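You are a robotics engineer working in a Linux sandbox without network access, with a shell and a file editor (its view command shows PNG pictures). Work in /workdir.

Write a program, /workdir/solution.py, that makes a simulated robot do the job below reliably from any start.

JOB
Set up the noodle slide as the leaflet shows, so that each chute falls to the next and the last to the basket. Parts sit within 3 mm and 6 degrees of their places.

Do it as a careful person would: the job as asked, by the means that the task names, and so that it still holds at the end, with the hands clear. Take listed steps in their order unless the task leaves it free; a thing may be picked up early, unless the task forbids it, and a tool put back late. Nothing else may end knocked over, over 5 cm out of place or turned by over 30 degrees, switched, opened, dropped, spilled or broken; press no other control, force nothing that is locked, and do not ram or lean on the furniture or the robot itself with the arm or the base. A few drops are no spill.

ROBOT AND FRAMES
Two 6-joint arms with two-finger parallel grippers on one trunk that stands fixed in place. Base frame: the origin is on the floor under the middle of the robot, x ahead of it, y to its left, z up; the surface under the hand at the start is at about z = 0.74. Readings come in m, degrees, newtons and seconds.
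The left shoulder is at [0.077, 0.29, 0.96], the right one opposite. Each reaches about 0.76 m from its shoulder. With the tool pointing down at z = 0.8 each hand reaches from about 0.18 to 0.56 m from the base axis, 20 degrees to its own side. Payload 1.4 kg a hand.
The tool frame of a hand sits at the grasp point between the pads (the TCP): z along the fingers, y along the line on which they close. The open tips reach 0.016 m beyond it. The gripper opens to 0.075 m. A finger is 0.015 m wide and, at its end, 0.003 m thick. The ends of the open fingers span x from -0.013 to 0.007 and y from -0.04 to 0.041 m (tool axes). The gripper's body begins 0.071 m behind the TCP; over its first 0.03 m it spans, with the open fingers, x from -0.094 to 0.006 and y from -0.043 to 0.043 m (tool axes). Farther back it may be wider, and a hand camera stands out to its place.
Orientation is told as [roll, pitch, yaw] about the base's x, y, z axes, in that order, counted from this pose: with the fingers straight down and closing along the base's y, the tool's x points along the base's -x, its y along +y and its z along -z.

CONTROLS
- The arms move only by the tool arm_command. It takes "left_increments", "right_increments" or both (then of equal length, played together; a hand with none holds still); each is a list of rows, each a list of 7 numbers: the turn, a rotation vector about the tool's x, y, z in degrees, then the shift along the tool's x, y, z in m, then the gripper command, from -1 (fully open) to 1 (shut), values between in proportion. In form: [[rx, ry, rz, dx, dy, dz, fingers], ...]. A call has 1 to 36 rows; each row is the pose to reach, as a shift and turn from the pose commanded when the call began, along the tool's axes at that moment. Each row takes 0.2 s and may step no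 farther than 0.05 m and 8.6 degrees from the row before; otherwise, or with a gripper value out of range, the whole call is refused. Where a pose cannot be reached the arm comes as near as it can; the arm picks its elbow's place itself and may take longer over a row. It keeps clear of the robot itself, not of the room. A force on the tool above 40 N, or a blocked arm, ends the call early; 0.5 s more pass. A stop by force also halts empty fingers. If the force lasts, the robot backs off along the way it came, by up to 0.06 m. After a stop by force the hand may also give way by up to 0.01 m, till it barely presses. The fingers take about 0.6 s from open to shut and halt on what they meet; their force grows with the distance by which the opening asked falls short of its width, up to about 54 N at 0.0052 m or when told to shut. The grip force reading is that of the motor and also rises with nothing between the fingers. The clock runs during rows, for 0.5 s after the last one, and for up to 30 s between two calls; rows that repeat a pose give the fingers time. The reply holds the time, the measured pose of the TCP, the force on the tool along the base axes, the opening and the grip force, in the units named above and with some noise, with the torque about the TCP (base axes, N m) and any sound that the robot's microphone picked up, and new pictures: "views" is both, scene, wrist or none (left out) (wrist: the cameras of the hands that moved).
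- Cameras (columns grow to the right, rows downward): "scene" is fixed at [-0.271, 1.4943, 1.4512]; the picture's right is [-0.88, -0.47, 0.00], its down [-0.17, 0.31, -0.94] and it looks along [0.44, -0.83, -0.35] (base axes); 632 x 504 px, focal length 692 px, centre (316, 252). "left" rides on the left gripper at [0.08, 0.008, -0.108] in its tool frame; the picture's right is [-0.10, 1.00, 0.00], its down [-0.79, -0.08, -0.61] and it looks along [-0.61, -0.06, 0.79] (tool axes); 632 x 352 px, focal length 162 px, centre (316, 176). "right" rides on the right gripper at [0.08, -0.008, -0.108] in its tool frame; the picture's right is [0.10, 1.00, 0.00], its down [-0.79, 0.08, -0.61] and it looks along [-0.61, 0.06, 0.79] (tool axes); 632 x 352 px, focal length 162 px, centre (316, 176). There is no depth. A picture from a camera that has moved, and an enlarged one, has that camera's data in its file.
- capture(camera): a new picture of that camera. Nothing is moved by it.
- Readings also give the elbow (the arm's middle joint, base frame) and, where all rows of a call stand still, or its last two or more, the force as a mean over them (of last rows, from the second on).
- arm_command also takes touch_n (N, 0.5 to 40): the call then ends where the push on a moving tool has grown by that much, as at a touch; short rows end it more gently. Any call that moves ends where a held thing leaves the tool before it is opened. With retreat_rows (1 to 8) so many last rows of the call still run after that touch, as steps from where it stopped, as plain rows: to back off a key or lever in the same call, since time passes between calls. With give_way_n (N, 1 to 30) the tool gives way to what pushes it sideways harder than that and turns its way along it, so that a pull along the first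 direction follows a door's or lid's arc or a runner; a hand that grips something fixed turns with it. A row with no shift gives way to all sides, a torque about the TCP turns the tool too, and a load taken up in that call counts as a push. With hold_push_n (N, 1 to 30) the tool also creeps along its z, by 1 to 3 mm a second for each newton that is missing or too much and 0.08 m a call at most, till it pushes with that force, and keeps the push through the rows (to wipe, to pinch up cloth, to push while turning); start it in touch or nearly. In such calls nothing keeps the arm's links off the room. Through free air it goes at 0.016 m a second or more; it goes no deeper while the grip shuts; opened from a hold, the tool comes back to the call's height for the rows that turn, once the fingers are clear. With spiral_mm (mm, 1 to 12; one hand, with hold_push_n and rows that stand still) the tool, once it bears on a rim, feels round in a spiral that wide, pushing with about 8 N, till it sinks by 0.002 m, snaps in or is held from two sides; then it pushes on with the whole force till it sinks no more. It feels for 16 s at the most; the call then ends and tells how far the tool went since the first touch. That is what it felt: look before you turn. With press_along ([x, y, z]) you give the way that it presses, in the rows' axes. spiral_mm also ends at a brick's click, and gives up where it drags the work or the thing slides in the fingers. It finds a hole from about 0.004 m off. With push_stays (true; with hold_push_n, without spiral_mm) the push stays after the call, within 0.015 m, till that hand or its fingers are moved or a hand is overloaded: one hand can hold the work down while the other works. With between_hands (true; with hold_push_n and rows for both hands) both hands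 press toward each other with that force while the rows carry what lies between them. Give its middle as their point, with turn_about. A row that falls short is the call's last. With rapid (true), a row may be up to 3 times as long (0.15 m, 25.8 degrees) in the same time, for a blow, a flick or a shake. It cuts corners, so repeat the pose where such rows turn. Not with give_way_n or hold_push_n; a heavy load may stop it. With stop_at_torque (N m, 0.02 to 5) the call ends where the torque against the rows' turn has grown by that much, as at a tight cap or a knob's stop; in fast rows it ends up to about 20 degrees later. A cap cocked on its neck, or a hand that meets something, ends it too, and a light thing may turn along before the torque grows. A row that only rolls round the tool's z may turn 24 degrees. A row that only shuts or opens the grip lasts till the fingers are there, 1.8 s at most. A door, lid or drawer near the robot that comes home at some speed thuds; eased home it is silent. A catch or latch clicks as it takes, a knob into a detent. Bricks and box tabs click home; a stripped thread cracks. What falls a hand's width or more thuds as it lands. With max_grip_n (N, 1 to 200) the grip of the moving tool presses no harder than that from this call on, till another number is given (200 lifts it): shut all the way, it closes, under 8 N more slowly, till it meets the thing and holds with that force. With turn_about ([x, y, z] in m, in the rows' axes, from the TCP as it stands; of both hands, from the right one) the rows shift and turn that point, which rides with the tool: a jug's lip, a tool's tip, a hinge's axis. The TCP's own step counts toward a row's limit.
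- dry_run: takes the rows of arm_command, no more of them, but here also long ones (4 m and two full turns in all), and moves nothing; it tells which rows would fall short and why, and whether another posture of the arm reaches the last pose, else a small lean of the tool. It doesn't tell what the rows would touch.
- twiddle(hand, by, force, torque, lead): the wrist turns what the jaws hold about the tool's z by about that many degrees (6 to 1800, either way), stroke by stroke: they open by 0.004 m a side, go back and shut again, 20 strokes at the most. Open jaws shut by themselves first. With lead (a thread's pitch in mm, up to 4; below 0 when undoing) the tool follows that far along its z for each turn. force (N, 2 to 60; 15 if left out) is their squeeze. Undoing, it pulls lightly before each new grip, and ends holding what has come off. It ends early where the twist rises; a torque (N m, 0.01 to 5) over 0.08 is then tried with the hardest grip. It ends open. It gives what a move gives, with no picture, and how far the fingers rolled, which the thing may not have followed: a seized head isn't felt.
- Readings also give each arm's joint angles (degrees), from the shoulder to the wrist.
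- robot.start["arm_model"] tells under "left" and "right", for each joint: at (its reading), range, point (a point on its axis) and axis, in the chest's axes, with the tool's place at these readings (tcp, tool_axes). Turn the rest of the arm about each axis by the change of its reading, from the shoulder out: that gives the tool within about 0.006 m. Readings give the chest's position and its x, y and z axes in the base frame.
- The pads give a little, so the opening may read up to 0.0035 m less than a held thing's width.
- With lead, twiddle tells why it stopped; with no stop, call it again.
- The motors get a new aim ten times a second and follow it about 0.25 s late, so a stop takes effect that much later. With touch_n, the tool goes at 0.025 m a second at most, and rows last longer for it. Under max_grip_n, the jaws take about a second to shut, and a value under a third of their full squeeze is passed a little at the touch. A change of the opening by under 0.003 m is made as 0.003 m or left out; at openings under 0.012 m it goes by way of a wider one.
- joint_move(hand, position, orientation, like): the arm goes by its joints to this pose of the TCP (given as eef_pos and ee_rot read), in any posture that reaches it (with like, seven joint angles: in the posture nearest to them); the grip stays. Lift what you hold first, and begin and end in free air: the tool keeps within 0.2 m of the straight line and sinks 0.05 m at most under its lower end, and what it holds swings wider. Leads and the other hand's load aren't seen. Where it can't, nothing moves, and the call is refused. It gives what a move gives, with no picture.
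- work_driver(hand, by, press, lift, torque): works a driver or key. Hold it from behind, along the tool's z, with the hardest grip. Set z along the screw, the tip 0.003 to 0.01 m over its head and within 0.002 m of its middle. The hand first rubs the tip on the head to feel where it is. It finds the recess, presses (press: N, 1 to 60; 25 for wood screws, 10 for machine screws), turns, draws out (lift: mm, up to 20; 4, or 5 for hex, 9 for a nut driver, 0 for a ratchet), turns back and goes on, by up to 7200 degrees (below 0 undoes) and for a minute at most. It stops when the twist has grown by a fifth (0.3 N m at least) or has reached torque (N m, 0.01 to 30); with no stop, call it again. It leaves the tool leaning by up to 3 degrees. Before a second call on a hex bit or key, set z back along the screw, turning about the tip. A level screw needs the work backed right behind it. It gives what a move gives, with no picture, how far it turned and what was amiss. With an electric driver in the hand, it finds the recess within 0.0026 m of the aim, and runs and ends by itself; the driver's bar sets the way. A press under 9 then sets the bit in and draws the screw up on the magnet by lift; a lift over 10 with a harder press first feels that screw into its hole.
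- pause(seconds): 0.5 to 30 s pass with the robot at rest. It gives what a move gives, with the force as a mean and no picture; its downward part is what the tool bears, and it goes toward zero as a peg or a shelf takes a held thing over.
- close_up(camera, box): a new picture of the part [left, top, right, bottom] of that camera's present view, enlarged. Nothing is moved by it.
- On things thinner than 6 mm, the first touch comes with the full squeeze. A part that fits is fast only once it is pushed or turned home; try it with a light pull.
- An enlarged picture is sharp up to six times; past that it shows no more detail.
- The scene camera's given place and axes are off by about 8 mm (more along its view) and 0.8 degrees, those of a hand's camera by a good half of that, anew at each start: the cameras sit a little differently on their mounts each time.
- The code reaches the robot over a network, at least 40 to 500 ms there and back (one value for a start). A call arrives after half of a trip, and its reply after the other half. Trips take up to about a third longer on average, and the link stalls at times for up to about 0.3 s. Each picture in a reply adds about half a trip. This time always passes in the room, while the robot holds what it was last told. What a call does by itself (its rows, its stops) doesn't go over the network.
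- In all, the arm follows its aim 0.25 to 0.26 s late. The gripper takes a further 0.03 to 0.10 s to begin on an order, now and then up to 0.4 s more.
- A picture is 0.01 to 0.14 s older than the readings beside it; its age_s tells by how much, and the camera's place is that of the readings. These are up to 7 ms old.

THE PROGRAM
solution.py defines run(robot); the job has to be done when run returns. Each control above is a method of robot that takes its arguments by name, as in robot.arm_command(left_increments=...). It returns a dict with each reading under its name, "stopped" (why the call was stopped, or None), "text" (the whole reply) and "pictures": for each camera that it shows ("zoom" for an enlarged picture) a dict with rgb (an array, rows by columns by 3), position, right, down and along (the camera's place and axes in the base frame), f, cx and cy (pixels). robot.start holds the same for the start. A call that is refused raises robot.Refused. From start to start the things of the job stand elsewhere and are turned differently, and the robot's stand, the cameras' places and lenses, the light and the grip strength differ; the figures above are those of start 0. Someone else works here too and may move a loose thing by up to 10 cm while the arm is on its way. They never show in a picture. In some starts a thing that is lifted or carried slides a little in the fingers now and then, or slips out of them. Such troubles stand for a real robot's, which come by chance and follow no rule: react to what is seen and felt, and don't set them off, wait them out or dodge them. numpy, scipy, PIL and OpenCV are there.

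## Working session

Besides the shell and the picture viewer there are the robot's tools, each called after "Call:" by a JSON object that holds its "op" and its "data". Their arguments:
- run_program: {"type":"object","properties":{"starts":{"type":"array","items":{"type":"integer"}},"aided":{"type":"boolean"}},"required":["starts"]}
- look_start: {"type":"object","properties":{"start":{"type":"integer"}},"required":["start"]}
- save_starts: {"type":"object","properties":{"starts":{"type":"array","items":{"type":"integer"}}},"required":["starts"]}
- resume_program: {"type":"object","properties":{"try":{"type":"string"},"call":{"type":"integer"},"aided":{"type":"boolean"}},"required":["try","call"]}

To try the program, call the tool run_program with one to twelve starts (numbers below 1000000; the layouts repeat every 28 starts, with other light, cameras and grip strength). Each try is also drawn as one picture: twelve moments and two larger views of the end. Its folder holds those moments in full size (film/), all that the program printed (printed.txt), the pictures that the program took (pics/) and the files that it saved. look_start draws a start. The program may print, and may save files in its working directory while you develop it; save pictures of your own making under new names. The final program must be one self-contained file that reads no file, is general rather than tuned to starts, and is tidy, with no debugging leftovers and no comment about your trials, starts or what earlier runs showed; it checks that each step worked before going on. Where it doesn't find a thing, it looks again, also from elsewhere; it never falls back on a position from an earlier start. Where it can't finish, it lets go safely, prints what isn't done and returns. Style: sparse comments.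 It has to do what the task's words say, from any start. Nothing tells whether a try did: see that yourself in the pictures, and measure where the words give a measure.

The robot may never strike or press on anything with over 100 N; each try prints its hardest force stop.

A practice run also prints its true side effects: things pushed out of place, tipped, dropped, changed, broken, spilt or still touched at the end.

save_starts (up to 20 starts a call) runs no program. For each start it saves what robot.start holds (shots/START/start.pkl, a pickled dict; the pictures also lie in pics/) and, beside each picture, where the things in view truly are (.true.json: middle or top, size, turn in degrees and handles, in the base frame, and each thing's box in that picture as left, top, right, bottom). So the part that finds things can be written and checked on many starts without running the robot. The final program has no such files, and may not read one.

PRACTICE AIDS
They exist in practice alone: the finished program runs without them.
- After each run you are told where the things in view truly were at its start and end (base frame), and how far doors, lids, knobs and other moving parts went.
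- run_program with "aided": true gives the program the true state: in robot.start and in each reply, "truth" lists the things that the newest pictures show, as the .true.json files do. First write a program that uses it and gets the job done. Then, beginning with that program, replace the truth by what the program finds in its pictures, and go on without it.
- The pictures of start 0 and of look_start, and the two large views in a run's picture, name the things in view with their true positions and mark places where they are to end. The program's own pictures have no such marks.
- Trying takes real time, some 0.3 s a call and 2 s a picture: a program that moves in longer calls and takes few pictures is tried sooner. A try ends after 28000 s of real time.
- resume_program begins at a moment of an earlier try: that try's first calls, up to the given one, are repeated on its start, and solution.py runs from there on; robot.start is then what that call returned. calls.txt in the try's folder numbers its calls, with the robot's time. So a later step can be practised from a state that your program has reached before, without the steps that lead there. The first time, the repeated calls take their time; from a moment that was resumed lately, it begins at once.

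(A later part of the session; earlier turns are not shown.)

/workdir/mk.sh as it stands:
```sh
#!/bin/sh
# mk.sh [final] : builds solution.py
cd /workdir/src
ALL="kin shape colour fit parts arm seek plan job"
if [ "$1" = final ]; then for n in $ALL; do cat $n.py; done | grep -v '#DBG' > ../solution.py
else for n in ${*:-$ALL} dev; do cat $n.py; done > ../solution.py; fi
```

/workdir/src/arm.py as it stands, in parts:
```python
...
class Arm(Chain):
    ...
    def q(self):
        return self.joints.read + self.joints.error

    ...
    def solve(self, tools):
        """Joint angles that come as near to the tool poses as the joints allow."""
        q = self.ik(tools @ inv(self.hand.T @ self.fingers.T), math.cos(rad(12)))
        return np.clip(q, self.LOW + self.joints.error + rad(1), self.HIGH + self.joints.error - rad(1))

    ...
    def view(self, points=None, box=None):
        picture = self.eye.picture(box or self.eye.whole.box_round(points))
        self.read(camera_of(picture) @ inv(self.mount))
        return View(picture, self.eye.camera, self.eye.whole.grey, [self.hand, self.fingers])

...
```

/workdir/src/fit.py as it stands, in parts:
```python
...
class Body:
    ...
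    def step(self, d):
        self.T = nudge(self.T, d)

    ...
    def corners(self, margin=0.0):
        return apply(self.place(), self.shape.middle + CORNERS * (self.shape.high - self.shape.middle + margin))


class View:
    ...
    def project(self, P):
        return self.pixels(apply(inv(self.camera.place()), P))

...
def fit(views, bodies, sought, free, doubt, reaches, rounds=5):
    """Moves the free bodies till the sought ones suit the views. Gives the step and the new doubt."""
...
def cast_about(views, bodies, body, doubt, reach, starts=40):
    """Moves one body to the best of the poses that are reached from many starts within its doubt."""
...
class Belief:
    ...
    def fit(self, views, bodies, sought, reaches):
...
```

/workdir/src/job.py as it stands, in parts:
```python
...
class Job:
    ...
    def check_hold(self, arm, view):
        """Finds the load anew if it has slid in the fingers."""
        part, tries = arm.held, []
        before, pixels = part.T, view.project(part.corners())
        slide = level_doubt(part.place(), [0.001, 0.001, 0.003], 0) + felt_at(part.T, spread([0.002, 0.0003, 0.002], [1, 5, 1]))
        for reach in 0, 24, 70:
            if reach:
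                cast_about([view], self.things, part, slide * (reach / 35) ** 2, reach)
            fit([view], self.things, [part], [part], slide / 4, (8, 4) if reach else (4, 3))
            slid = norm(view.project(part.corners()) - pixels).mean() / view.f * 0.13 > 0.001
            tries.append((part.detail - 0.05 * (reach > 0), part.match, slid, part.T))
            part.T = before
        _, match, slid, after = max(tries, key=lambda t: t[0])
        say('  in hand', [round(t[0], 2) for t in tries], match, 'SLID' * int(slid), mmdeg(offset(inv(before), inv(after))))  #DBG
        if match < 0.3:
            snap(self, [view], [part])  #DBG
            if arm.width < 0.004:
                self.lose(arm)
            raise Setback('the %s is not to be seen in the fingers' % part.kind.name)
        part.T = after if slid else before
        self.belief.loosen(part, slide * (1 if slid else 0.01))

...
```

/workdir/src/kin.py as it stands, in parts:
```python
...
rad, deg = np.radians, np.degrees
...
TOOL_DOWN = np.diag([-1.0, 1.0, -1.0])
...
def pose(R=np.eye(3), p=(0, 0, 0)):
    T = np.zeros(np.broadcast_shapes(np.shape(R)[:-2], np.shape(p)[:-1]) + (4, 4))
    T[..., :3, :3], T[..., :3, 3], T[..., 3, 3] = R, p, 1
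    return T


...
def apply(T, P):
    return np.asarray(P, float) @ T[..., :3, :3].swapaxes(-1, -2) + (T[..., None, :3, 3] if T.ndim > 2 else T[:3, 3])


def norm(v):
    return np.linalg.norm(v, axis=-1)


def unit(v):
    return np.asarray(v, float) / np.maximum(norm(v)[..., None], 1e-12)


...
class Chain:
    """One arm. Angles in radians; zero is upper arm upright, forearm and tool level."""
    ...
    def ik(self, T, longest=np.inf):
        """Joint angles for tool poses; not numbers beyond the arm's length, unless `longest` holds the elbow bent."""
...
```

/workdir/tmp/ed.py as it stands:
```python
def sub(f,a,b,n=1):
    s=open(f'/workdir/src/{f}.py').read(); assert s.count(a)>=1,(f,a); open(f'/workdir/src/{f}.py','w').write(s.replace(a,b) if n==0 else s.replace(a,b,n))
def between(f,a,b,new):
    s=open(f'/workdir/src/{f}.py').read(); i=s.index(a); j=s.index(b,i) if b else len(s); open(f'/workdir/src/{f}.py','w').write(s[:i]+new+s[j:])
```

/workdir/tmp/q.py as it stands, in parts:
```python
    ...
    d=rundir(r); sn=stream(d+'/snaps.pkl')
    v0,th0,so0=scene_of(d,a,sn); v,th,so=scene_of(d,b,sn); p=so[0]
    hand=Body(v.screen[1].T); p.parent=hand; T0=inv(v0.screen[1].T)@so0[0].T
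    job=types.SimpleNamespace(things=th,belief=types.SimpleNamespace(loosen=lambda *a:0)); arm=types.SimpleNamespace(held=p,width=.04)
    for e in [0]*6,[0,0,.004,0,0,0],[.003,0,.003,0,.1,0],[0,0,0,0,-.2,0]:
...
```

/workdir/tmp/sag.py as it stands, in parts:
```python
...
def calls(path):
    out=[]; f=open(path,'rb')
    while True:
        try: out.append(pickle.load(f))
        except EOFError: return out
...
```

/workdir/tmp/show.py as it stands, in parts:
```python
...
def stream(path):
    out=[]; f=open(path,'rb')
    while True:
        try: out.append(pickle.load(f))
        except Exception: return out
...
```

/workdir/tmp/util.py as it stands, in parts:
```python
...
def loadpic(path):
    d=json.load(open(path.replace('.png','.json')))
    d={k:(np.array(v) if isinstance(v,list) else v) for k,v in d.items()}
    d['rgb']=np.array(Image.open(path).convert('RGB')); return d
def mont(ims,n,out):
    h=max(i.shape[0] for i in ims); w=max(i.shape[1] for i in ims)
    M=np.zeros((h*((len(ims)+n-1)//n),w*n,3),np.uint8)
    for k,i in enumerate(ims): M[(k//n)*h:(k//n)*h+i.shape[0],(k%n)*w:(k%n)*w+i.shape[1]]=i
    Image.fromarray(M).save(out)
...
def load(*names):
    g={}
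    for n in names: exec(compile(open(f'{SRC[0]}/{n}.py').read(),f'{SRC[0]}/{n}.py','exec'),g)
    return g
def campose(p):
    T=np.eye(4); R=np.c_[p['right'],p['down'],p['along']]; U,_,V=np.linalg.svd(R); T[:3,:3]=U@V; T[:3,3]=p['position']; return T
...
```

```bash
cd /workdir/tmp; sed -i "s/v,th,so=scene_of(d,b,sn); p=so\[0\]/v,th,so=scene_of(d,b,sn); p=so[-1]/; s/@so0\[0\].T/@so0[-1].T/; s/^for r,ns in .*/for r,ns in ():/" q.py; sed -i 's/\[round(t\[0\], 2) for t in tries\], match/np.array([t[0] for t in tries]), match/' ../src/job.py; (cd ..; ./mk.sh); python q.py 2>&1 | cut -c1-150 | grep -v '^$' | paste - - | sed 's/  */ /g'
```

```text
[0 p0 0s] in hand [0.66 0.61 0.61] 0.96 [ 0. 0. -0.1 -0. 0.3 0. ]	[0 p0 0s] in hand [0.38 0.61 0.61] 0.96 SLID [ 0. 0. 3.9 -0. 0.3 -0. ]
[0 p0 0s] in hand [0.31 0.53 0.61] 0.96 SLID [ 3. -0. 2.9 -0.1 6. 0.5]	[0 p0 0s] in hand [0.42 0.61 0.47] 0.96 SLID [ 0.1 0. -0.1 -0.1 -11.1 -0.1]
[0 p0 0s] in hand [0.66 0.61 0.61] 0.94 [-0.2 0. 0.2 0. -0.2 -0. ]	[0 p0 1s] in hand [0.36 0.61 0.61] 0.94 SLID [-0.2 0. 4.2 0. -0.1 -0. ]
[0 p0 1s] in hand [0.29 0.51 0.44] 0.62 SLID [ 4. 0.1 -1.1 0.7 0.2 0. ]	[0 p0 1s] in hand [0.34 0.61 0.61] 0.95 SLID [ -0.1 0. 0.1 -0. -11.5 -0.6]
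[0 p0 1s] in hand [0.64 0.59 0.59] 0.95 [-0.1 -0. 0.1 -0. 0.1 -0. ]	[0 p0 1s] in hand [0.37 0.59 0.59] 0.95 SLID [-0. -0. 4.1 -0. 0.1 0. ]
[0 p0 2s] in hand [0.29 0.47 0.47] 0.52 SLID [ 3.4 0.1 0.1 0.1 -0.9 -0. ]	[0 p0 2s] in hand [0.42 0.59 0.59] 0.95 SLID [ -0.1 -0. 0.1 -0.3 -11.3 -0.2]
 left [ 0. 0. 0. -0. 0. -0.] 0.2	 left [ 0. 0. -0.1 -0. 0.3 -0. ] 0.2
 left [ 0. -0. -0.1 -0.1 0.3 0.5] 0.2	 left [ 0.1 0. -0.1 -0.1 0.3 -0.1] 0.2
 left [ 0. 0. 0. -0. 0. -0.] 0.2	 left [-0.2 0. 0.2 0. -0.1 -0. ] 0.2
 left [ 1.4 0.1 -3.9 0.7 -5.5 0. ] 0.2	 left [-0.1 0. 0.1 -0.1 -0.1 -0.6] 0.2
 left [-0. -0. 0. -0. 0. 0.] 0.2	 left [-0. -0. 0.1 -0. 0.1 0. ] 0.2
 left [ 0.7 0.1 -2.8 0.1 -6.7 -0. ] 0.2	 left [-0. -0. 0.1 -0.3 0.1 -0.2] 0.2
```

```bash
cd /workdir/tmp; cat > e3.py <<'E'
from ed import *
between('job',"        for reach in 0, 24, 70:","        _, match, slid, after",'''        for n, reach in enumerate([0, 24, 70] + [40] * 12):
            if n > 2:
                if max(t[1] for t in tries) > 0.75:
                    break
                part.step(self.rng.multivariate_normal(np.zeros(6), 2 * slide))
            if reach:
                cast_about([view], self.things, part, slide * (reach / 35) ** 2, reach)
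            fit([view], self.things, [part], [part], slide / 4, (8, 4) if reach else (4, 3))
            slid = norm(view.project(part.corners()) - pixels).mean() / view.f * 0.13 > 0.001
            tries.append((part.detail - 0.05 * (reach > 0), part.match, slid, part.T))
            part.T = before
''')
sub('job',"np.array([t[0] for t in tries]), match","np.array([t[0] for t in tries[:3]]), len(tries), match")
E
python e3.py; (cd ..; ./mk.sh); sed -i 's/SimpleNamespace(things=th,/SimpleNamespace(rng=np.random.default_rng(0),things=th,/' q.py; python q.py 2>&1 | grep left | paste - - | sed 's/  */ /g'; cat pl.py | head -40
```

```text
 left [ 0. 0. 0. -0. 0. -0.] 0.2	 left [ 0. 0. -0.1 -0. 0.3 -0. ] 0.2
 left [ 0. -0. -0.1 -0.1 0.3 0.5] 0.2	 left [ 0.1 0. -0.1 -0.1 0.3 -0.1] 0.2
 left [ 0. 0. 0. -0. 0. -0.] 0.2	 left [-0.2 0. 0.2 0. -0.1 -0. ] 0.2
 left [-0.1 0. 0.2 -0. -0.1 0.7] 0.2	 left [-0.1 0. 0.1 -0.1 -0.1 -0.6] 0.2
 left [-0. -0. 0. -0. 0. 0.] 0.2	 left [-0. -0. 0.1 -0. 0.1 0. ] 0.2
 left [-0. -0. 0.1 -0.1 0.1 1. ] 0.2	 left [-0. -0. 0.1 -0.3 0.1 -0.2] 0.2
from util import *
G=load('kin','shape','colour','fit','parts','arm','seek','plan'); globals().update(G); G['say']=print
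import time
NAMES={'post piece':POST,'dipping cup':CUP,'spring onion dish':DISH,'water pump':PUMP,'noodle basket':BASKET,'bamboo chute':CHUTE,'riser pipe':RISER,'noodle slide base':BASE}
class R: pass
def world(s,rng):
    tr={}
    for c in ['scene','left','right']:
        for t in json.load(open(f'/workdir/shots/{s}/pics/000_{c}.true.json'))['things']: tr[(t['name'],tuple(t['centre']))]=t
    things=[]
    for t in tr.values():
        k=NAMES.get(t['name'])
        if not k: continue
        rest=k.rests[1] if k is CHUTE and t['centre'][2]<0.76 else k.rests[0]
        T=upright((0,0,0),rad(t['yaw']))@rest; T=moved(T,np.array(t['centre'])-apply(T,k.shape.middle))
        if k is BASE: T[2,3]=0.74
        things.append(Part(k,T))
    base=[t for t in things if t.kind is BASE][0]
    ri=[t for t in things if t.kind is RISER]
    if ri:
        ri=ri[0]; tray=Part(FIXTURES[0],upright((*apply(ri.T,(-0.064,-0.076,0))[:2],0.74),yaw_of(ri.T)+np.pi/2)); things.append(tray)
        while True:
            sp=Part(SPOUT,upright(apply(tray.T,(rng.uniform(0,0.1),rng.uniform(-0.08,0.1),0.005)),rng.uniform(0,7)))
            if clearance(apply(sp.T,SPOUT.skin)[None]+0.012*EZ,0,[b for t in things for b in t.solids()])[0]>0.008: break
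        things.append(sp)
    far=apply(base.T,CORNERS*(0.15,0.118,0))[:,0].max()
    things.append(Part(FIXTURES[2],upright((far+0.04,base.T[1,3]-0.04,0.74))))
    r=R(); r.start=pickle.load(open(f'/workdir/shots/{s}/start.pkl','rb')); B=Belief()
    return things,base,[Arm(r,sd,B) for sd in ('left','right')]
def lean_of(T): return deg(np.arccos(-T[2,2]))
if __name__=='__main__':
  for s in map(int,sys.argv[1:]):
    things,base,arms=world(s,np.random.default_rng(s)); out=[]; t0=time.time()
    for slot in leaflet_steps():
        parts=[p for p in things if p.kind is slot.kind and not p.done]; txt=slot.kind.name[:2]+':'
        if not parts: out.append(txt+'-'); continue
        for hop in range(4):
            cost,step=plan(arms,things,parts,base.T@slot.home)
            if step is None: txt+='FAIL'; part=parts[0]; break
            part,arm,g,stop=step; txt+='%s%.0f/%.0f'%(arm.side[0].upper(),cost,lean_of((base.T@slot.home if stop is None else stop)@part.kind.grasps[g]))
```

Call:
{"op": "run_program", "data": {"starts": [0,1,4,5,7,13], "aided": true}}

```text
start 0: the program ran to its end; ended at 1256 s after 533 calls; force stops 0; side effects: none; picture: runs/020_start0/film.png
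truly, at the start (base frame, m): noodle slide base middle [0.499, 0.03, 0.757], turned -91.0 degrees; post piece middle [0.439, -0.18, 0.776], turned -90.0 degrees; bamboo chute middle [0.458, 0.307, 0.77], turned -92.0 degrees; post piece middle [0.577, -0.424, 0.776], turned -47.0 degrees; post piece middle [0.439, -0.24, 0.776], turned -90.0 degrees; bamboo chute middle [0.532, 0.304, 0.77], turned -92.0 degrees; post piece middle [0.503, -0.171, 0.776], turned 114.0 degrees; post piece middle [0.439, -0.3, 0.776], turned -90.0 degrees; post piece middle [0.514, -0.267, 0.776], turned -131.0 degrees; bamboo chute middle [0.689, 0.356, 0.765], turned -10.0 degrees; dipping cup middle [0.445, -0.37, 0.77], turned -90.0 degrees; dipping cup middle [0.507, -0.432, 0.77], turned -90.0 degrees; noodle basket middle [0.554, 0.471, 0.764], turned -92.0 degrees; spring onion dish middle [0.469, 0.474, 0.757], turned -92.0 degrees; water pump middle [0.583, -0.19, 0.77], turned -90.0 degrees; riser pipe middle [0.592, -0.375, 0.848], turned -90.0 degrees
truly, at the end (base frame, m): noodle slide base middle [0.499, 0.03, 0.757], turned -91.0 degrees; post piece middle [0.527, 0.124, 0.793], turned -91.0 degrees; bamboo chute middle [0.431, 0.067, 0.837], turned -92.0 degrees; post piece middle [0.585, 0.028, 0.893], turned 0.0 degrees; post piece middle [0.527, 0.124, 0.843], turned -92.0 degrees; bamboo chute middle [0.527, 0.125, 0.887], turned 177.0 degrees; post piece middle [0.585, 0.028, 0.843], turned 89.0 degrees; post piece middle [0.431, 0.066, 0.793], turned -1.0 degrees; post piece middle [0.585, 0.028, 0.793], turned -91.0 degrees; bamboo chute middle [0.35, -0.177, 0.766], turned 0.0 degrees; dipping cup middle [0.504, -0.081, 0.779], turned -33.0 degrees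; dipping cup middle [0.506, -0.011, 0.779], turned -72.0 degrees; noodle basket middle [0.428, -0.059, 0.765], turned 89.0 degrees; spring onion dish middle [0.508, 0.057, 0.766], turned -152.0 degrees; water pump middle [0.581, -0.092, 0.771], turned -91.0 degrees; riser pipe middle [0.592, -0.375, 0.848], turned -90.0 degrees
Not in place: highest chute, riser, spout

start 1: the program ran to its end; ended at 1499 s after 651 calls; force stops 0; side effects: none; picture: runs/020_start1/film.png
truly, at the start (base frame, m): noodle slide base middle [0.484, 0.135, 0.757], turned 169.0 degrees; post piece middle [0.439, -0.08, 0.776], turned -90.0 degrees; bamboo chute middle [0.457, 0.403, 0.77], turned -91.0 degrees; post piece middle [0.584, -0.351, 0.776], turned -109.0 degrees; post piece middle [0.439, -0.14, 0.776], turned -90.0 degrees; bamboo chute middle [0.531, 0.402, 0.77], turned -91.0 degrees; post piece middle [0.493, -0.067, 0.776], turned -65.0 degrees; post piece middle [0.439, -0.2, 0.776], turned -90.0 degrees; post piece middle [0.515, -0.238, 0.776], turned -122.0 degrees; bamboo chute middle [0.605, 0.401, 0.77], turned -91.0 degrees; dipping cup middle [0.445, -0.27, 0.77], turned -90.0 degrees; dipping cup middle [0.507, -0.332, 0.77], turned -90.0 degrees; noodle basket middle [0.548, 0.57, 0.764], turned -91.0 degrees; spring onion dish middle [0.463, 0.571, 0.757], turned -91.0 degrees; water pump middle [0.583, -0.09, 0.77], turned -90.0 degrees; riser pipe middle [0.592, -0.275, 0.848], turned -90.0 degrees
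truly, at the end (base frame, m): noodle slide base middle [0.484, 0.135, 0.757], turned 169.0 degrees; post piece middle [0.533, 0.197, 0.793], turned -11.0 degrees; bamboo chute middle [0.534, 0.197, 0.837], turned 169.0 degrees; post piece middle [0.468, 0.052, 0.893], turned -103.0 degrees; post piece middle [0.573, 0.092, 0.793], turned -12.0 degrees; bamboo chute middle [0.468, 0.052, 0.937], turned -13.0 degrees; post piece middle [0.573, 0.092, 0.843], turned -12.0 degrees; post piece middle [0.468, 0.052, 0.793], turned -11.0 degrees; post piece middle [0.468, 0.052, 0.843], turned -102.0 degrees; bamboo chute middle [0.573, 0.092, 0.887], turned 78.0 degrees; dipping cup middle [0.374, 0.15, 0.779], turned -74.0 degrees; dipping cup middle [0.443, 0.135, 0.779], turned -58.0 degrees; noodle basket middle [0.412, 0.222, 0.765], turned 169.0 degrees; spring onion dish middle [0.51, 0.122, 0.766], turned -121.0 degrees; water pump middle [0.35, 0.076, 0.771], turned -11.0 degrees; riser pipe middle [0.35, 0.076, 0.886], turned -101.0 degrees
Not in place: riser, spout

start 4: the program ran to its end; ended at 1674 s after 650 calls; force stops 0; side effects: slide chute is still touched; picture: runs/020_start4/film.png
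truly, at the start (base frame, m): noodle slide base middle [0.5, 0.029, 0.757], turned -94.0 degrees; post piece middle [0.439, -0.18, 0.776], turned -90.0 degrees; bamboo chute middle [0.443, 0.306, 0.77], turned -90.0 degrees; post piece middle [0.528, -0.175, 0.776], turned -114.0 degrees; post piece middle [0.439, -0.24, 0.776], turned -90.0 degrees; bamboo chute middle [0.517, 0.306, 0.77], turned -90.0 degrees; post piece middle [0.495, -0.278, 0.776], turned 93.0 degrees; post piece middle [0.439, -0.3, 0.776], turned -90.0 degrees; post piece middle [0.648, -0.336, 0.771], turned 5.0 degrees; bamboo chute middle [0.649, 0.41, 0.765], turned -45.0 degrees; dipping cup middle [0.445, -0.37, 0.77], turned -90.0 degrees; dipping cup middle [0.533, -0.365, 0.77], turned 169.0 degrees; noodle basket middle [0.532, 0.473, 0.764], turned -90.0 degrees; spring onion dish middle [0.447, 0.473, 0.757], turned -90.0 degrees; water pump middle [0.559, -0.256, 0.77], turned 78.0 degrees; riser pipe middle [0.592, -0.375, 0.848], turned -90.0 degrees
truly, at the end (base frame, m): noodle slide base middle [0.5, 0.029, 0.757], turned -94.0 degrees; post piece middle [0.531, 0.122, 0.793], turned -93.0 degrees; bamboo chute middle [0.532, 0.121, 0.887], turned 177.0 degrees; post piece middle [0.432, 0.068, 0.793], turned 176.0 degrees; post piece middle [0.531, 0.122, 0.843], turned -93.0 degrees; bamboo chute middle [0.432, 0.069, 0.837], turned -93.0 degrees; post piece middle [0.576, 0.034, 0.846], turned 85.0 degrees; post piece middle [0.583, 0.026, 0.795], turned -94.0 degrees; post piece middle [0.566, 0.046, 0.895], turned 84.0 degrees; bamboo chute middle [0.354, 0.215, 0.766], turned 45.0 degrees; dipping cup middle [0.504, -0.014, 0.779], turned -56.0 degrees;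 dipping cup middle [0.502, -0.084, 0.779], turned -5.0 degrees; noodle basket middle [0.425, -0.058, 0.765], turned 86.0 degrees; spring onion dish middle [0.508, 0.056, 0.766], turned -152.0 degrees; water pump middle [0.578, -0.097, 0.771], turned 87.0 degrees; riser pipe middle [0.592, -0.375, 0.848], turned -90.0 degrees
Not in place: highest chute, riser, spout

start 5: the program ran to its end; ended at 523 s after 171 calls; force stops 0; side effects: none; picture: runs/020_start5/film.png
truly, at the start (base frame, m): noodle slide base middle [0.494, 0.039, 0.757], turned -90.0 degrees; post piece middle [0.439, -0.18, 0.776], turned -90.0 degrees; bamboo chute middle [0.443, 0.306, 0.77], turned -90.0 degrees; post piece middle [0.529, -0.19, 0.776], turned -177.0 degrees; post piece middle [0.439, -0.24, 0.776], turned -90.0 degrees; bamboo chute middle [0.517, 0.306, 0.77], turned -90.0 degrees; post piece middle [0.493, -0.246, 0.776], turned -169.0 degrees; post piece middle [0.439, -0.3, 0.776], turned -90.0 degrees; post piece middle [0.503, -0.3, 0.776], turned -90.0 degrees; bamboo chute middle [0.596, 0.378, 0.77], turned 92.0 degrees; dipping cup middle [0.445, -0.37, 0.77], turned -90.0 degrees; dipping cup middle [0.507, -0.432, 0.77], turned -90.0 degrees; noodle basket middle [0.532, 0.473, 0.764], turned -90.0 degrees; spring onion dish middle [0.447, 0.473, 0.757], turned -90.0 degrees; water pump middle [0.594, -0.208, 0.77], turned -76.0 degrees; riser pipe middle [0.592, -0.375, 0.848], turned -90.0 degrees
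truly, at the end (base frame, m): noodle slide base middle [0.494, 0.039, 0.757], turned -90.0 degrees; post piece middle [0.439, -0.18, 0.776], turned -90.0 degrees; bamboo chute middle [0.443, 0.306, 0.77], turned -90.0 degrees; post piece middle [0.529, -0.19, 0.776], turned -177.0 degrees; post piece middle [0.439, -0.24, 0.776], turned -90.0 degrees; bamboo chute middle [0.517, 0.306, 0.77], turned -90.0 degrees; post piece middle [0.493, -0.246, 0.776], turned -169.0 degrees; post piece middle [0.439, -0.3, 0.776], turned -90.0 degrees; post piece middle [0.503, -0.3, 0.776], turned -90.0 degrees; bamboo chute middle [0.596, 0.378, 0.77], turned 92.0 degrees; dipping cup middle [0.445, -0.37, 0.77], turned -90.0 degrees; dipping cup middle [0.507, -0.432, 0.77], turned -90.0 degrees; noodle basket middle [0.513, 0.45, 0.764], turned -89.0 degrees; spring onion dish middle [0.447, 0.473, 0.757], turned -90.0 degrees; water pump middle [0.58, -0.081, 0.771], turned -90.0 degrees; riser pipe middle [0.592, -0.375, 0.848], turned -90.0 degrees
Not in place: basket, cup, cup, dish, post, post, post, lowest chute, post, post, middle chute, post, highest chute, riser, spout

start 7: the program ran to its end; ended at 1994 s after 852 calls; force stops 0; side effects: none; picture: runs/020_start7/film.png
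truly, at the start (base frame, m): noodle slide base middle [0.433, -0.079, 0.757], turned 176.0 degrees; post piece middle [0.384, -0.272, 0.776], turned -92.0 degrees; bamboo chute middle [0.393, 0.206, 0.77], turned -90.0 degrees; post piece middle [0.597, -0.262, 0.771], turned 77.0 degrees; post piece middle [0.382, -0.332, 0.776], turned -92.0 degrees; bamboo chute middle [0.467, 0.206, 0.77], turned -90.0 degrees; post piece middle [0.446, -0.334, 0.776], turned -92.0 degrees; post piece middle [0.38, -0.392, 0.776], turned -92.0 degrees; post piece middle [0.476, -0.454, 0.776], turned 16.0 degrees; bamboo chute middle [0.651, 0.288, 0.765], turned 72.0 degrees; dipping cup middle [0.384, -0.462, 0.77], turned -92.0 degrees; dipping cup middle [0.475, -0.522, 0.77], turned -20.0 degrees; noodle basket middle [0.482, 0.373, 0.764], turned -90.0 degrees; spring onion dish middle [0.397, 0.373, 0.757], turned -90.0 degrees; water pump middle [0.528, -0.287, 0.77], turned -92.0 degrees; riser pipe middle [0.531, -0.472, 0.848], turned -92.0 degrees
truly, at the end (base frame, m): noodle slide base middle [0.433, -0.079, 0.757], turned 176.0 degrees; post piece middle [0.474, -0.012, 0.793], turned -95.0 degrees; bamboo chute middle [0.474, -0.012, 0.837], turned 175.0 degrees; post piece middle [0.427, -0.163, 0.843], turned 87.0 degrees; post piece middle [0.526, -0.111, 0.793], turned -95.0 degrees; bamboo chute middle [0.527, -0.111, 0.887], turned 85.0 degrees; post piece middle [0.427, -0.163, 0.793], turned -94.0 degrees; post piece middle [0.527, -0.111, 0.843], turned -95.0 degrees; post piece middle [0.427, -0.163, 0.893], turned 87.0 degrees; bamboo chute middle [0.697, 0.279, 0.758], turned 93.0 degrees; dipping cup middle [0.391, -0.082, 0.779], turned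 -65.0 degrees; dipping cup middle [0.321, -0.078, 0.779], turned 114.0 degrees; noodle basket middle [0.351, -0.002, 0.765], turned 176.0 degrees; spring onion dish middle [0.461, -0.089, 0.766], turned -132.0 degrees; water pump middle [0.308, -0.153, 0.771], turned 176.0 degrees; riser pipe middle [0.531, -0.472, 0.848], turned -92.0 degrees
Not in place: highest chute, riser, spout

start 13: the program ran to its end; ended at 1878 s after 720 calls; force stops 0; side effects: none; picture: runs/020_start13/film.png
truly, at the start (base frame, m): noodle slide base middle [0.505, -0.014, 0.757], turned -90.0 degrees; post piece middle [0.439, -0.23, 0.776], turned -90.0 degrees; bamboo chute middle [0.443, 0.256, 0.77], turned -90.0 degrees; post piece middle [0.582, -0.487, 0.776], turned -49.0 degrees; post piece middle [0.439, -0.29, 0.776], turned -90.0 degrees; bamboo chute middle [0.517, 0.256, 0.77], turned -90.0 degrees; post piece middle [0.491, -0.36, 0.776], turned 37.0 degrees; post piece middle [0.439, -0.35, 0.776], turned -90.0 degrees; post piece middle [0.542, -0.384, 0.776], turned 142.0 degrees; bamboo chute middle [0.684, 0.348, 0.758], turned -58.0 degrees; dipping cup middle [0.445, -0.42, 0.77], turned -90.0 degrees; dipping cup middle [0.507, -0.482, 0.77], turned -90.0 degrees; noodle basket middle [0.532, 0.423, 0.764], turned -90.0 degrees; spring onion dish middle [0.447, 0.423, 0.757], turned -90.0 degrees; water pump middle [0.523, -0.232, 0.77], turned 13.0 degrees; riser pipe middle [0.592, -0.425, 0.848], turned -90.0 degrees
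truly, at the end (base frame, m): noodle slide base middle [0.505, -0.014, 0.757], turned -90.0 degrees; post piece middle [0.591, -0.013, 0.793], turned 0.0 degrees; bamboo chute middle [0.436, 0.022, 0.837], turned -90.0 degrees; post piece middle [0.591, -0.013, 0.893], turned 0.0 degrees; post piece middle [0.53, 0.082, 0.793], turned -90.0 degrees; bamboo chute middle [0.53, 0.081, 0.887], turned -180.0 degrees; post piece middle [0.53, 0.082, 0.843], turned 90.0 degrees; post piece middle [0.435, 0.021, 0.793], turned -90.0 degrees; post piece middle [0.591, -0.013, 0.843], turned -179.0 degrees; bamboo chute middle [0.684, 0.348, 0.758], turned -58.0 degrees; dipping cup middle [0.514, -0.125, 0.779], turned -46.0 degrees; dipping cup middle [0.513, -0.054, 0.779], turned -83.0 degrees; noodle basket middle [0.437, -0.106, 0.765], turned 90.0 degrees; spring onion dish middle [0.513, 0.013, 0.766], turned -155.0 degrees; water pump middle [0.591, -0.133, 0.771], turned 92.0 degrees; riser pipe middle [0.592, -0.425, 0.848], turned -90.0 degrees
Not in place: highest chute, riser, spout
```

```bash
cd /workdir; ./sm 020; for s in 0 1 4 5 7 13; do echo "$s: $(grep -c BLOCKED runs/020_start$s/log.txt) blocked, $(grep -c SLID runs/020_start$s/log.txt) slid, $(grep -c rehearse runs/020_start$s/log.txt) reh, $(grep -c '] put' runs/020_start$s/log.txt) puts"; done
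```

```text
== 0 [532 p177 741s] 520 LAG [-5.6 -5.7 -5.2 -5.4  8.3 -5.6];520 arm fell short;521 LAG [-7.4 -5.4 -4.4 -5.   7.8 -5.1];521 arm fell short;522 LAG [-7.3 -5.3 -4.4 -5.   7.8 -5.1];522 arm fell short;523 LAG [-7.3 -5.3 -4.4 -5.   7.8 -5.1];523 arm fell short;524 LAG [-7.1 -5.3 -4.4 -5.   7.7 -5.2];524 arm fell short;525 LAG [-7.1 -5.4 -4.4 -4.9  7.7 -5.2];525 arm fell short;526 LAG [-7.  -5.3 -4.3 -4.9  7.7 -5.2];526 arm fell short;
== 1 [651 p200 894s] 638 LAG [ 2.7  1.3 27.9 -0.4  0.2 -0.4];638 arm fell short;639 LAG [ 0.2  0.2 59.4  0.2  0.  -0. ];639 arm fell short;640 LAG [ 354.6  448.5 -151.   -21.6   15.1   -9.1;640 arm fell short;641 LAG [ 354.5  448.6 -151.1  -21.7   15.1   -9. ;641 arm fell short;642 LAG [ 354.2  448.8 -151.3  -21.7   15.1   -9. ;642 arm fell short;643 LAG [ 354.   448.7 -151.2  -21.8   15.1   -9. ;643 arm fell short;644 LAG [ 353.7  448.8 -151.3  -21.8   15.1   -8.9;644 arm fell short;
== 13 [719 p269 1345s] 504 no chute within reach;534 no chute within reach;564 no chute within reach;594 no chute within reach;624 no chute within reach;654 no chute within reach;684 no chute within reach;714 no chute within reach;
== 4 [649 p199 942s] 612 place is out of reach;639 place of the chute is not where it was;647 LAG [-23.9  -5.1  -6.7   1.4  -3.8   1. ];647 arm fell short;647 nowhere to put the chute;647 nowhere to put the chute;647 nowhere to put the chute;647 nowhere to put the chute;647 nowhere to put the chute;
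== 5 [170 p69 436s] 67 stopped in row 6 (right hand): the held thing l;101 pump is not seen clearly;105 pump is not seen clearly;109 pump is not seen clearly;113 pump is not seen clearly;117 pump is not seen clearly;121 pump is not seen clearly;165 basket is not seen clearly;
== 7 [851 p252 1114s] 435 chute is not in the fingers;438 chute is not where it was;552 chute does not go in;620 chute does not go in;669 chute does not go in;744 chute does not go in;792 chute does not go in;846 no chute within reach;
0: 2 blocked, 0 slid, 70 reh, 14 puts
1: 4 blocked, 5 slid, 135 reh, 16 puts
4: 4 blocked, 7 slid, 134 reh, 18 puts
5: 0 blocked, 1 slid, 11 reh, 2 puts
7: 21 blocked, 0 slid, 192 reh, 20 puts
13: 1 blocked, 0 slid, 82 reh, 13 puts
```

```bash
cd /workdir; W=260 ./lg 020:0 495 521 'PICK|aim|put|go|NOTE|LAG|close|inspect'; echo; W=330 ./lg 020:1 600 641 'PICK|aim|put|go|NOTE|LAG|close|inspect|step|creep|measured|in hand|width|gripp'
```

```text
495 aim 13 highest chute left 9.53 (696 355 738 y-10 t1) lean 44.45 39.0 (350 -180 740 y0 t0)
495 go right 1 0.02 (350 -435 1173 y-25 t105)
496 go left 1 0.02 (676 353 880 y5 t144)
498 inspect 0.95 298 [4.6 -1.7 0.5 0.7 -1.2 -0.3] (700 353 739 y-11 t2) ERR(1 0 -1 y-0 t2/0)
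498 PICK 13 highest chute left 9.53 (700 353 739 y-11 t2) lean 45.86 39.0 (350 -180 740 y0 t0)
498 go left 1 0.02 (658 358 817 y-6 t135)
500 close 0.77 287 [-1.4 0.7 1.9 -1.6 0.4 0.3] (699 354 740 y-10 t1) ERR(-0 2 1 y0 t1/0)
505 put highest chute (350 -180 740 y0 t0) 0.38
505 go left 4 0.01 (353 -179 813 y-0 t135)
516 NOTE None ["left hand out of reach, approached as far as the arm can: row 6 (row 6: the arm would meet the robot's body; short by 0.004 m and 0.0 degrees)"]
516 aim 13 highest chute right 1.77 (350 -180 740 y0 t0) lean 52.24 39.0 False
516 go left 2 0.02 (350 435 1173 y25 t105)
517 go right 1 0.02 (332 -188 880 y180 t180)
519 inspect 0.91 281 [2.7 -0.2 0.9 -1.7 -0.3 0.6] (353 -180 741 y1 t2) ERR(-1 -2 0 y1 t2/1)
519 PICK 13 highest chute right 1.77 (353 -181 741 y1 t3) lean 53.68 39.0 False
519 go right 2 0.02 (310 -157 814 y-71 t127)
520 NOTE None ["right hand out of reach, approached as far as the arm can: row 13 (row 13: the arm would meet the robot's body; short by 0.006 m and 5.0 degrees)"]
520 LAG [-5.6 -5.7 -5.2 -5.4 8.3 -5.6]
520 PICK 13 highest chute right 1.77 (353 -181 741 y1 t3) lean 53.68 39.0 False
520 go right 1 0.02 (311 -157 813 y-71 t127)
521 NOTE None ["right hand out of reach, approached as far as the arm can: row 2 (row 2: the arm would meet the robot's body; short by 0.005 m and 5.0 degrees)"]
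521 LAG [-7.4 -5.4 -4.4 -5. 7.8 -5.1]
521 PICK 13 highest chute right 1.77 (353 -181 741 y1 t3) lean 53.68 39.0 False
521 go right 1 0.02 (311 -157 813 y-71 t127)

600 PICK 14 riser right 0.06 (590 -281 745 y9 t0) lean 60.04 15.0 False
600 go right 2 0.02 (542 -288 846 y8 t120)
602 close 0.64 166 [0.5 -0.4 -0.2 0.1 0.1 -0.3] (591 -281 745 y9 t0) ERR(0 -1 -0 y10 t0/0)
605 width 13.4 15.0
606 gripped 0.64 [-0.1 -2. 0.4 -0.3 -0.1 -0.2] [1.4 0.4 0.5 0.3 0.8 3.5]
607 put riser slot 0.46
607 go right 3 0.01 (355 71 894 y-12 t119)
611 in hand [0.75 0.73 0.76] 3 0.97 SLID [-2.8 0.7 -0. -0.3 -2.9 -0.5]
611 measured 0.94/228 0.95/199 0.97/337 [0.3 0.2 0.2 0.2 0.2 2.] ERR(-1 0 1 y0 t1/2)
615 in hand [0.8 0.76 0.76] 3 0.97 SLID [0.6 -0.1 0.6 0. -1.7 -0.]
615 measured 0.86/227 0.96/115 0.95/280 [0.2 0.2 0.2 0.3 0.2 1.8] ERR(-1 1 2 y0 t1/0)
618 creep 13.5 [-0.5 1. 12.7 0.1 -0.2 0.2] [0.6 0.3 0.9]
631 creep 13.5 [-0. 0.8 12.5 0.1 -0.1 -0.] [-0.4 0. 1.2]
632 step 10.5 [0.7 0.4 10.7 0.2 -0.1 -0.2] [-0.3 -0.1 1.7]
633 step 7.5 [0.5 0.4 7.6 -0. -0. -0.2] [-0.8 -1.8 1.5]
634 step 4.5 [0.6 -0.2 5.4 0. -0. -0.3] [-0.3 0. 1.2]
635 step 1.5 [0.6 0.1 2. -0. -0. -0.3] [0.4 0.8 2.5]
636 step -1.5 [0.5 0.4 -1.1 -0. -0. -0.2] [-1. -0.5 1.7]
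638 NOTE None ["right hand out of reach, approached as far as the arm can: row 5 (row 5: the arm would meet the robot's body; short by 0.006 m and 0.0 degrees)"]
638 LAG [2.7 1.3 27.9 -0.4 0.2 -0.4]
639 NOTE None ["right hand out of reach, approached as far as the arm can: row 2 (row 2: the arm would meet the robot's body; short by 0.008 m and 0.0 degrees)"]
639 LAG [0.2 0.2 59.4 0.2 0. -0.]
639 aim 14 riser left 0.06 (352 73 784 y-11 t0) lean 59.98 15.0 False
639 go right 2 0.02 (350 -435 1173 y-25 t105)
640 NOTE None ["right hand out of reach, approached as far as the arm can: row 1 (row 1: the arm would meet the robot's body; short by 0.009 m and 0.0 degrees)"]
640 LAG [354.6 448.5 -151. -21.6 15.1 -9.1]
640 aim 14 riser left 0.06 (352 73 784 y-11 t0) lean 59.98 15.0 False
640 go right 2 0.02 (350 -435 1173 y-25 t105)
641 NOTE None ["right hand out of reach, approached as far as the arm can: row 1 (row 1: the arm would meet the robot's body; short by 0.007 m and 1.0 degrees)"]
641 LAG [354.5 448.6 -151.1 -21.7 15.1 -9.]
641 aim 14 riser left 0.06 (352 73 784 y-11 t0) lean 59.98 15.0 False
641 go right 2 0.02 (350 -435 1173 y-25 t105)
```

```bash
cd /workdir; ls runs/020_start1/film | head -20; cd tmp; python - <<'E'
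from util import *
ims=[np.array(Image.open(sorted(glob.glob(f'/workdir/runs/020_start{s}/film/*'))[k]).convert('RGB')) for s,k in ((1,-1),(1,-2),(0,-1),(0,-2))]
print([i.shape for i in ims]); mont([cv2.resize(i,None,fx=640/i.shape[1],fy=640/i.shape[1],interpolation=cv2.INTER_AREA) for i in ims],2,'a.png')
E
```

```text
00_0s.png
01_44s.png
02_96s.png
03_168s.png
04_237s.png
05_371s.png
06_514s.png
07_784s.png
08_917s.png
09_1086s.png
10_1344s.png
11_1499s.png
[(400, 640, 3), (400, 640, 3), (400, 640, 3), (400, 640, 3)]
```

View /workdir/tmp/a.png

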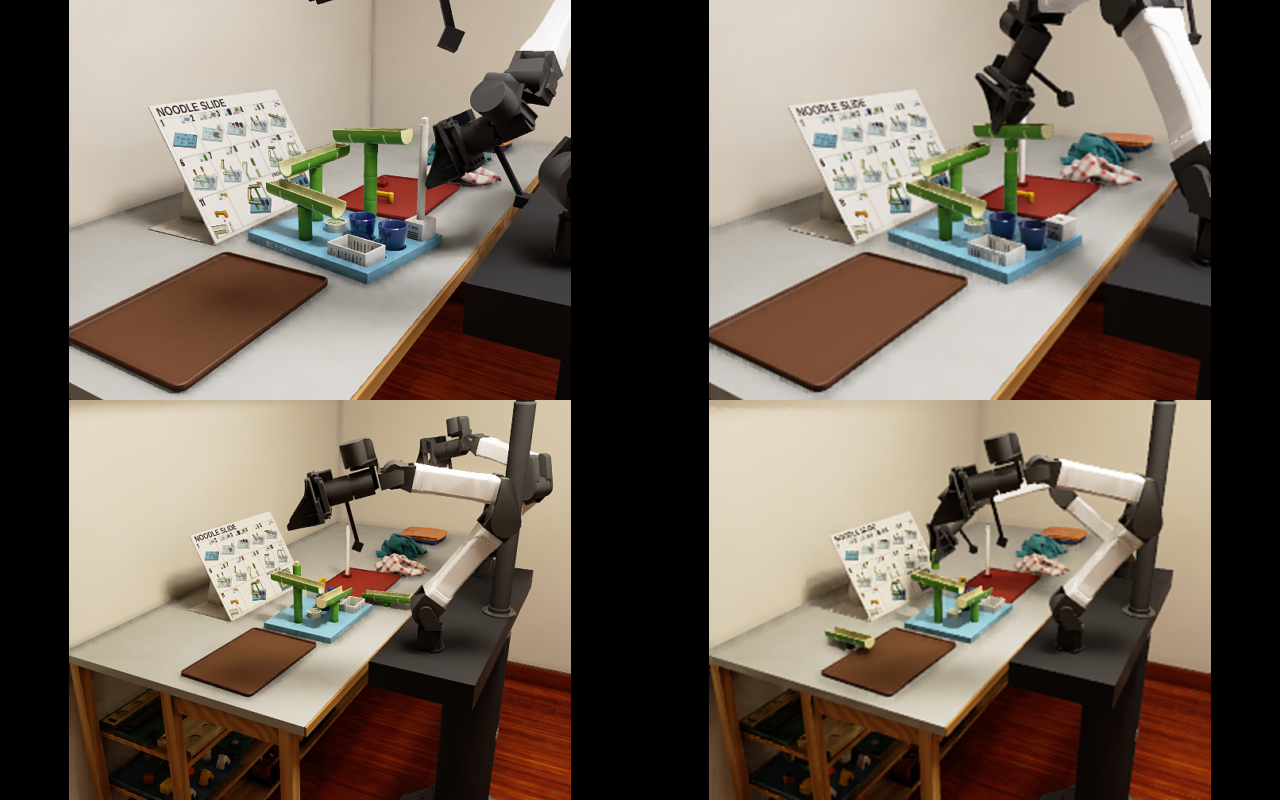

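```bash
cd /workdir/tmp; python - <<'E'
from util import *
G=load('kin'); 
ims=[]
for s in 0,2,5,9:
    p=loadpic(f'/workdir/shots/{s}/pics/000_scene.png'); T=campose(p); im=np.clip(p['rgb'].astype(float)**0.6*255**0.4,0,255).astype(np.uint8).copy()
    def pr(P):
        X=G['apply'](np.linalg.inv(T),P); return np.round(X[:,:2]/X[:,2:]*p['f']+[p['cx'],p['cy']]).astype(np.int32)
    for z,c in (0.893,(255,0,0)),:
        cv2.polylines(im,[pr(np.array([(x,y,z) for x,y in ((0.17,0.45),(-0.13,0.45),(-0.13,-0.45),(0.17,-0.45))]))],True,c,1)
    ims.append(im); print(s,T[:3,3])
mont(ims,2,'a.png')
E
```

```text
0 [-0.271   1.4943  1.4512]
2 [0.0027 1.1275 1.375 ]
5 [ 0.3893 -0.8875  1.2622]
9 [-0.1588  0.79    1.1277]
```

View /workdir/tmp/a.png

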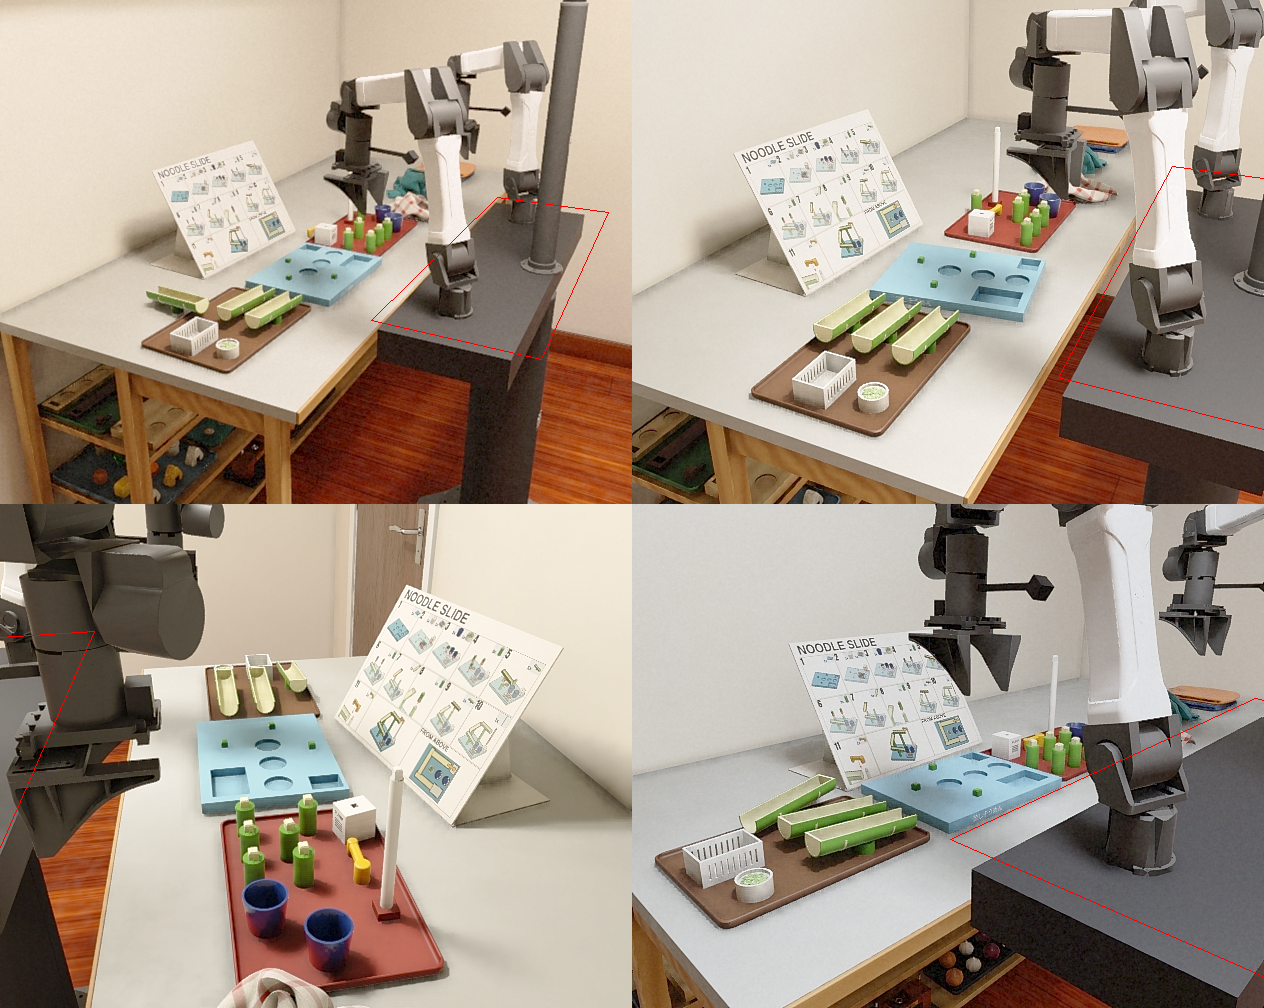

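```bash
cd /workdir/tmp; cat > q.py <<'E'
from show import *
def tri(obs):
    A=np.zeros((3,3)); b=np.zeros(3)
    for s,px in obs:
        p=loadpic(f'/workdir/shots/{s}/pics/000_scene.png'); T=campose(p); d=unit(T[:3,:3]@np.r_[(np.array(px)-[p['cx'],p['cy']])/p['f'],1]); M=np.eye(3)-np.outer(d,d); M/=norm(T[:3,3]-[.16,.45,.87])**2; A+=M; b+=M@T[:3,3]
    return np.linalg.solve(A,b)
print(tri([(0,(378,332)),(2,(431,391)),(9,(340,365))]),tri([(0,(378,362)),(2,(428,437)),(9,(338,421))]))
import re
for d in sorted(glob.glob('/workdir/runs/0[12]*_start*')):
    try: cs=stream(d+'/calls.pkl')
    except: continue
    last=None
    for n,(name,kw,r) in enumerate(cs):
        if name=='arm_command' and ('out of reach' in r['text']):
            side='left' if 'left_increments' in kw else 'right'; q=np.array(r[side+'_joint angles']) if side+'_joint angles' in r else None
            ch=Chain(1 if side=='left' else -1); T=pose(Rotation.from_euler('xyz',r[side+'_ee_rot'],degrees=True).as_matrix()@TOOL_DOWN,r[side+'_eef_pos']); q=deg(ch.ik(T))
            if last is None or norm(q-last)>8: print(d[-11:],n,side,q.round(0),'cam',apply(T,(.089,0,-.12)).round(3),re.findall(r'\(row[^)]*\)',r['text'])[0][:70])
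            last=q
E
python q.py | cut -c1-200 | head -30
```

```text
[0.1694 0.4185 0.8502] [0.1654 0.4257 0.7889]
/020_start0 516 left [-69.  59. -27.  40. -41. -65.] cam [ 0.177 -0.182  0.823] (row 6: the arm would meet the robot's body; short by 0.004 m and 0.0 
/020_start0 520 right [50. 17. 42. 23. 43. 29.] cam [ 0.166 -0.15   0.869] (row 13: the arm would meet the robot's body; short by 0.006 m and 5.0
/020_start1 638 right [70. 30. 15. 15. 55. 55.] cam [0.174 0.08  0.857] (row 5: the arm would meet the robot's body; short by 0.006 m and 0.0 
```

```bash
cd /workdir; W=200 N=60 ./lg 020:4 590 647 'PICK|aim|put|go|NOTE|LAG|close|inspect|step|measured|in hand|width|gripp|BLOCK|SETB|scene'; cd tmp; python - <<'E'
from util import *
ims=[np.array(Image.open(sorted(glob.glob(f'/workdir/runs/020_start{s}/film/*'))[k]).convert('RGB')) for s,k in ((4,-1),(7,-2))]
mont(ims,2,'a.png')
E
```

```text
591 aim 13 highest chute right 1.61 (350 200 740 y45 t0) lean 46.61 39.0 False
591 go left 2 0.02 (350 435 1173 y25 t105)
592 go right 2 0.02 (340 183 880 y60 t156)
594 inspect 0.74 393 [7.1 -0.9 2.4 -1.6 -2.2 0.] (356 205 742 y45 t3) ERR(1 2 2 y-1 t3/2)
594 PICK 13 highest chute right 1.6 (356 204 743 y45 t3) lean 49.98 39.0 False
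594 go right 1 0.02 (310 197 818 y-35 t130)
596 close 0.8 338 [1. 3.1 -0.2 1.5 -0.2 0.2] (355 207 743 y45 t3) ERR(0 4 2 y-1 t3/2)
601 width 39.6 39.0
602 gripped 0.11 [2.3 0.8 0.9 1.4 0.5 -2.3] [0.4 0.6 0.4 0.7 0.3 0.3]
603 put highest chute slot 0.58
603 go right 4 0.02 (590 18 981 y4 t134)
607 in hand [0.18 0.22 0.39] 15 0.48 SLID [3. -1.2 4.1 -3.1 -1.4 -1.9]
607 measured 0.63/797 0.90/169 0.80/129 0.53/118 0.95/281 [0.3 0.3 0.1 0.3 0.2 1.1] ERR(-2 0 1 y-1 t8/16)
612 in hand [0.56 0.53 0.65] 3 0.82 SLID [0.3 1.1 -0.8 -6.2 0.4 5.3]
612 measured 0.76/647 0.97/91 0.81/54 0.52/50 0.89/120 [0.3 0.2 0.2 0.2 0.2 0.8] ERR(-1 1 0 y-1 t8/8)
612 SETBACK the place is out of reach
612 put highest chute (355 207 743 y45 t3) 0.13
612 go right 3 0.02 (356 205 806 y3 t139)
614 in hand [0.69 0.64 0.63] 3 0.84 [0.1 0.3 0.1 -0.2 0.1 -0.1]
618 step 3.0 [-0.6 -1.4 3.6 -0.3 0. 0.1] [0.2 0.2 1.]
619 step -0.0 [-1.2 -1.9 0.2 -0.2 -0. 0.1] [-0.4 -0.4 1.6]
621 aim 13 highest chute left 2.16 (355 207 743 y45 t3) lean 36.07 39.0 False
621 go right 2 0.02 (350 -435 1173 y-25 t105)
623 go left 1 0.02 (335 212 880 y180 t180)
625 inspect 0.9 368 [-0.7 0.6 -2.3 2.6 0.4 0.1] (354 207 740 y45 t3) ERR(2 7 -0 y-1 t3/2)
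625 PICK 13 highest chute right 1.85 (354 207 740 y45 t3) lean 56.39 39.0 False
625 go left 1 0.02 (350 435 1173 y25 t105)
626 go right 2 0.02 (312 180 810 y9 t124)
629 close 0.73 279 [-2.2 0.2 1.7 -0.5 -0.6 -0.2] (352 205 742 y45 t3) ERR(0 5 1 y-1 t3/2)
633 width 40.4 39.0
634 gripped 0.65 [0.4 -0.3 0.4 -1.8 -0.4 2.1] [0.5 1.3 0.9 0.4 0.7 1.]
635 put highest chute slot 1.5
635 go right 3 0.02 (591 17 985 y51 t126)
639 in hand [0.42 0.45 0.47] 15 0.71 SLID [11.1 0.2 3.5 -0.7 7.3 -0.5]
639 measured 0.38/554 0.04/345 0.01/70 0.00/1 0.92/227 [0.4 0.4 0.2 0.3 0.2 0.8] ERR(-4 1 12 y2 t7/1)
639 SETBACK the place of the chute is not where it was
639 go left 1 0.02 (350 435 1173 y25 t105)
640 go right 1 0.02 (350 -435 1173 y-25 t105)
642 scene 0.97 352 (505 23 740 y-94 t0)
642 put highest chute (352 205 742 y45 t3) 0.44
642 go right 2 0.02 (353 200 803 y9 t131)
645 in hand [0.56 0.53 0.53] 15 0.72 SLID [6.9 3.1 7.3 -1. 7.4 -0.7]
647 LAG [-23.9 -5.1 -6.7 1.4 -3.8 1.]
647 SETBACK the arm fell short
647 SETBACK nowhere to put the chute
647 SETBACK nowhere to put the chute
647 SETBACK nowhere to put the chute
647 SETBACK nowhere to put the chute
647 SETBACK nowhere to put the chute
647 go left 1 0.02 (350 435 1173 y25 t105)
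```

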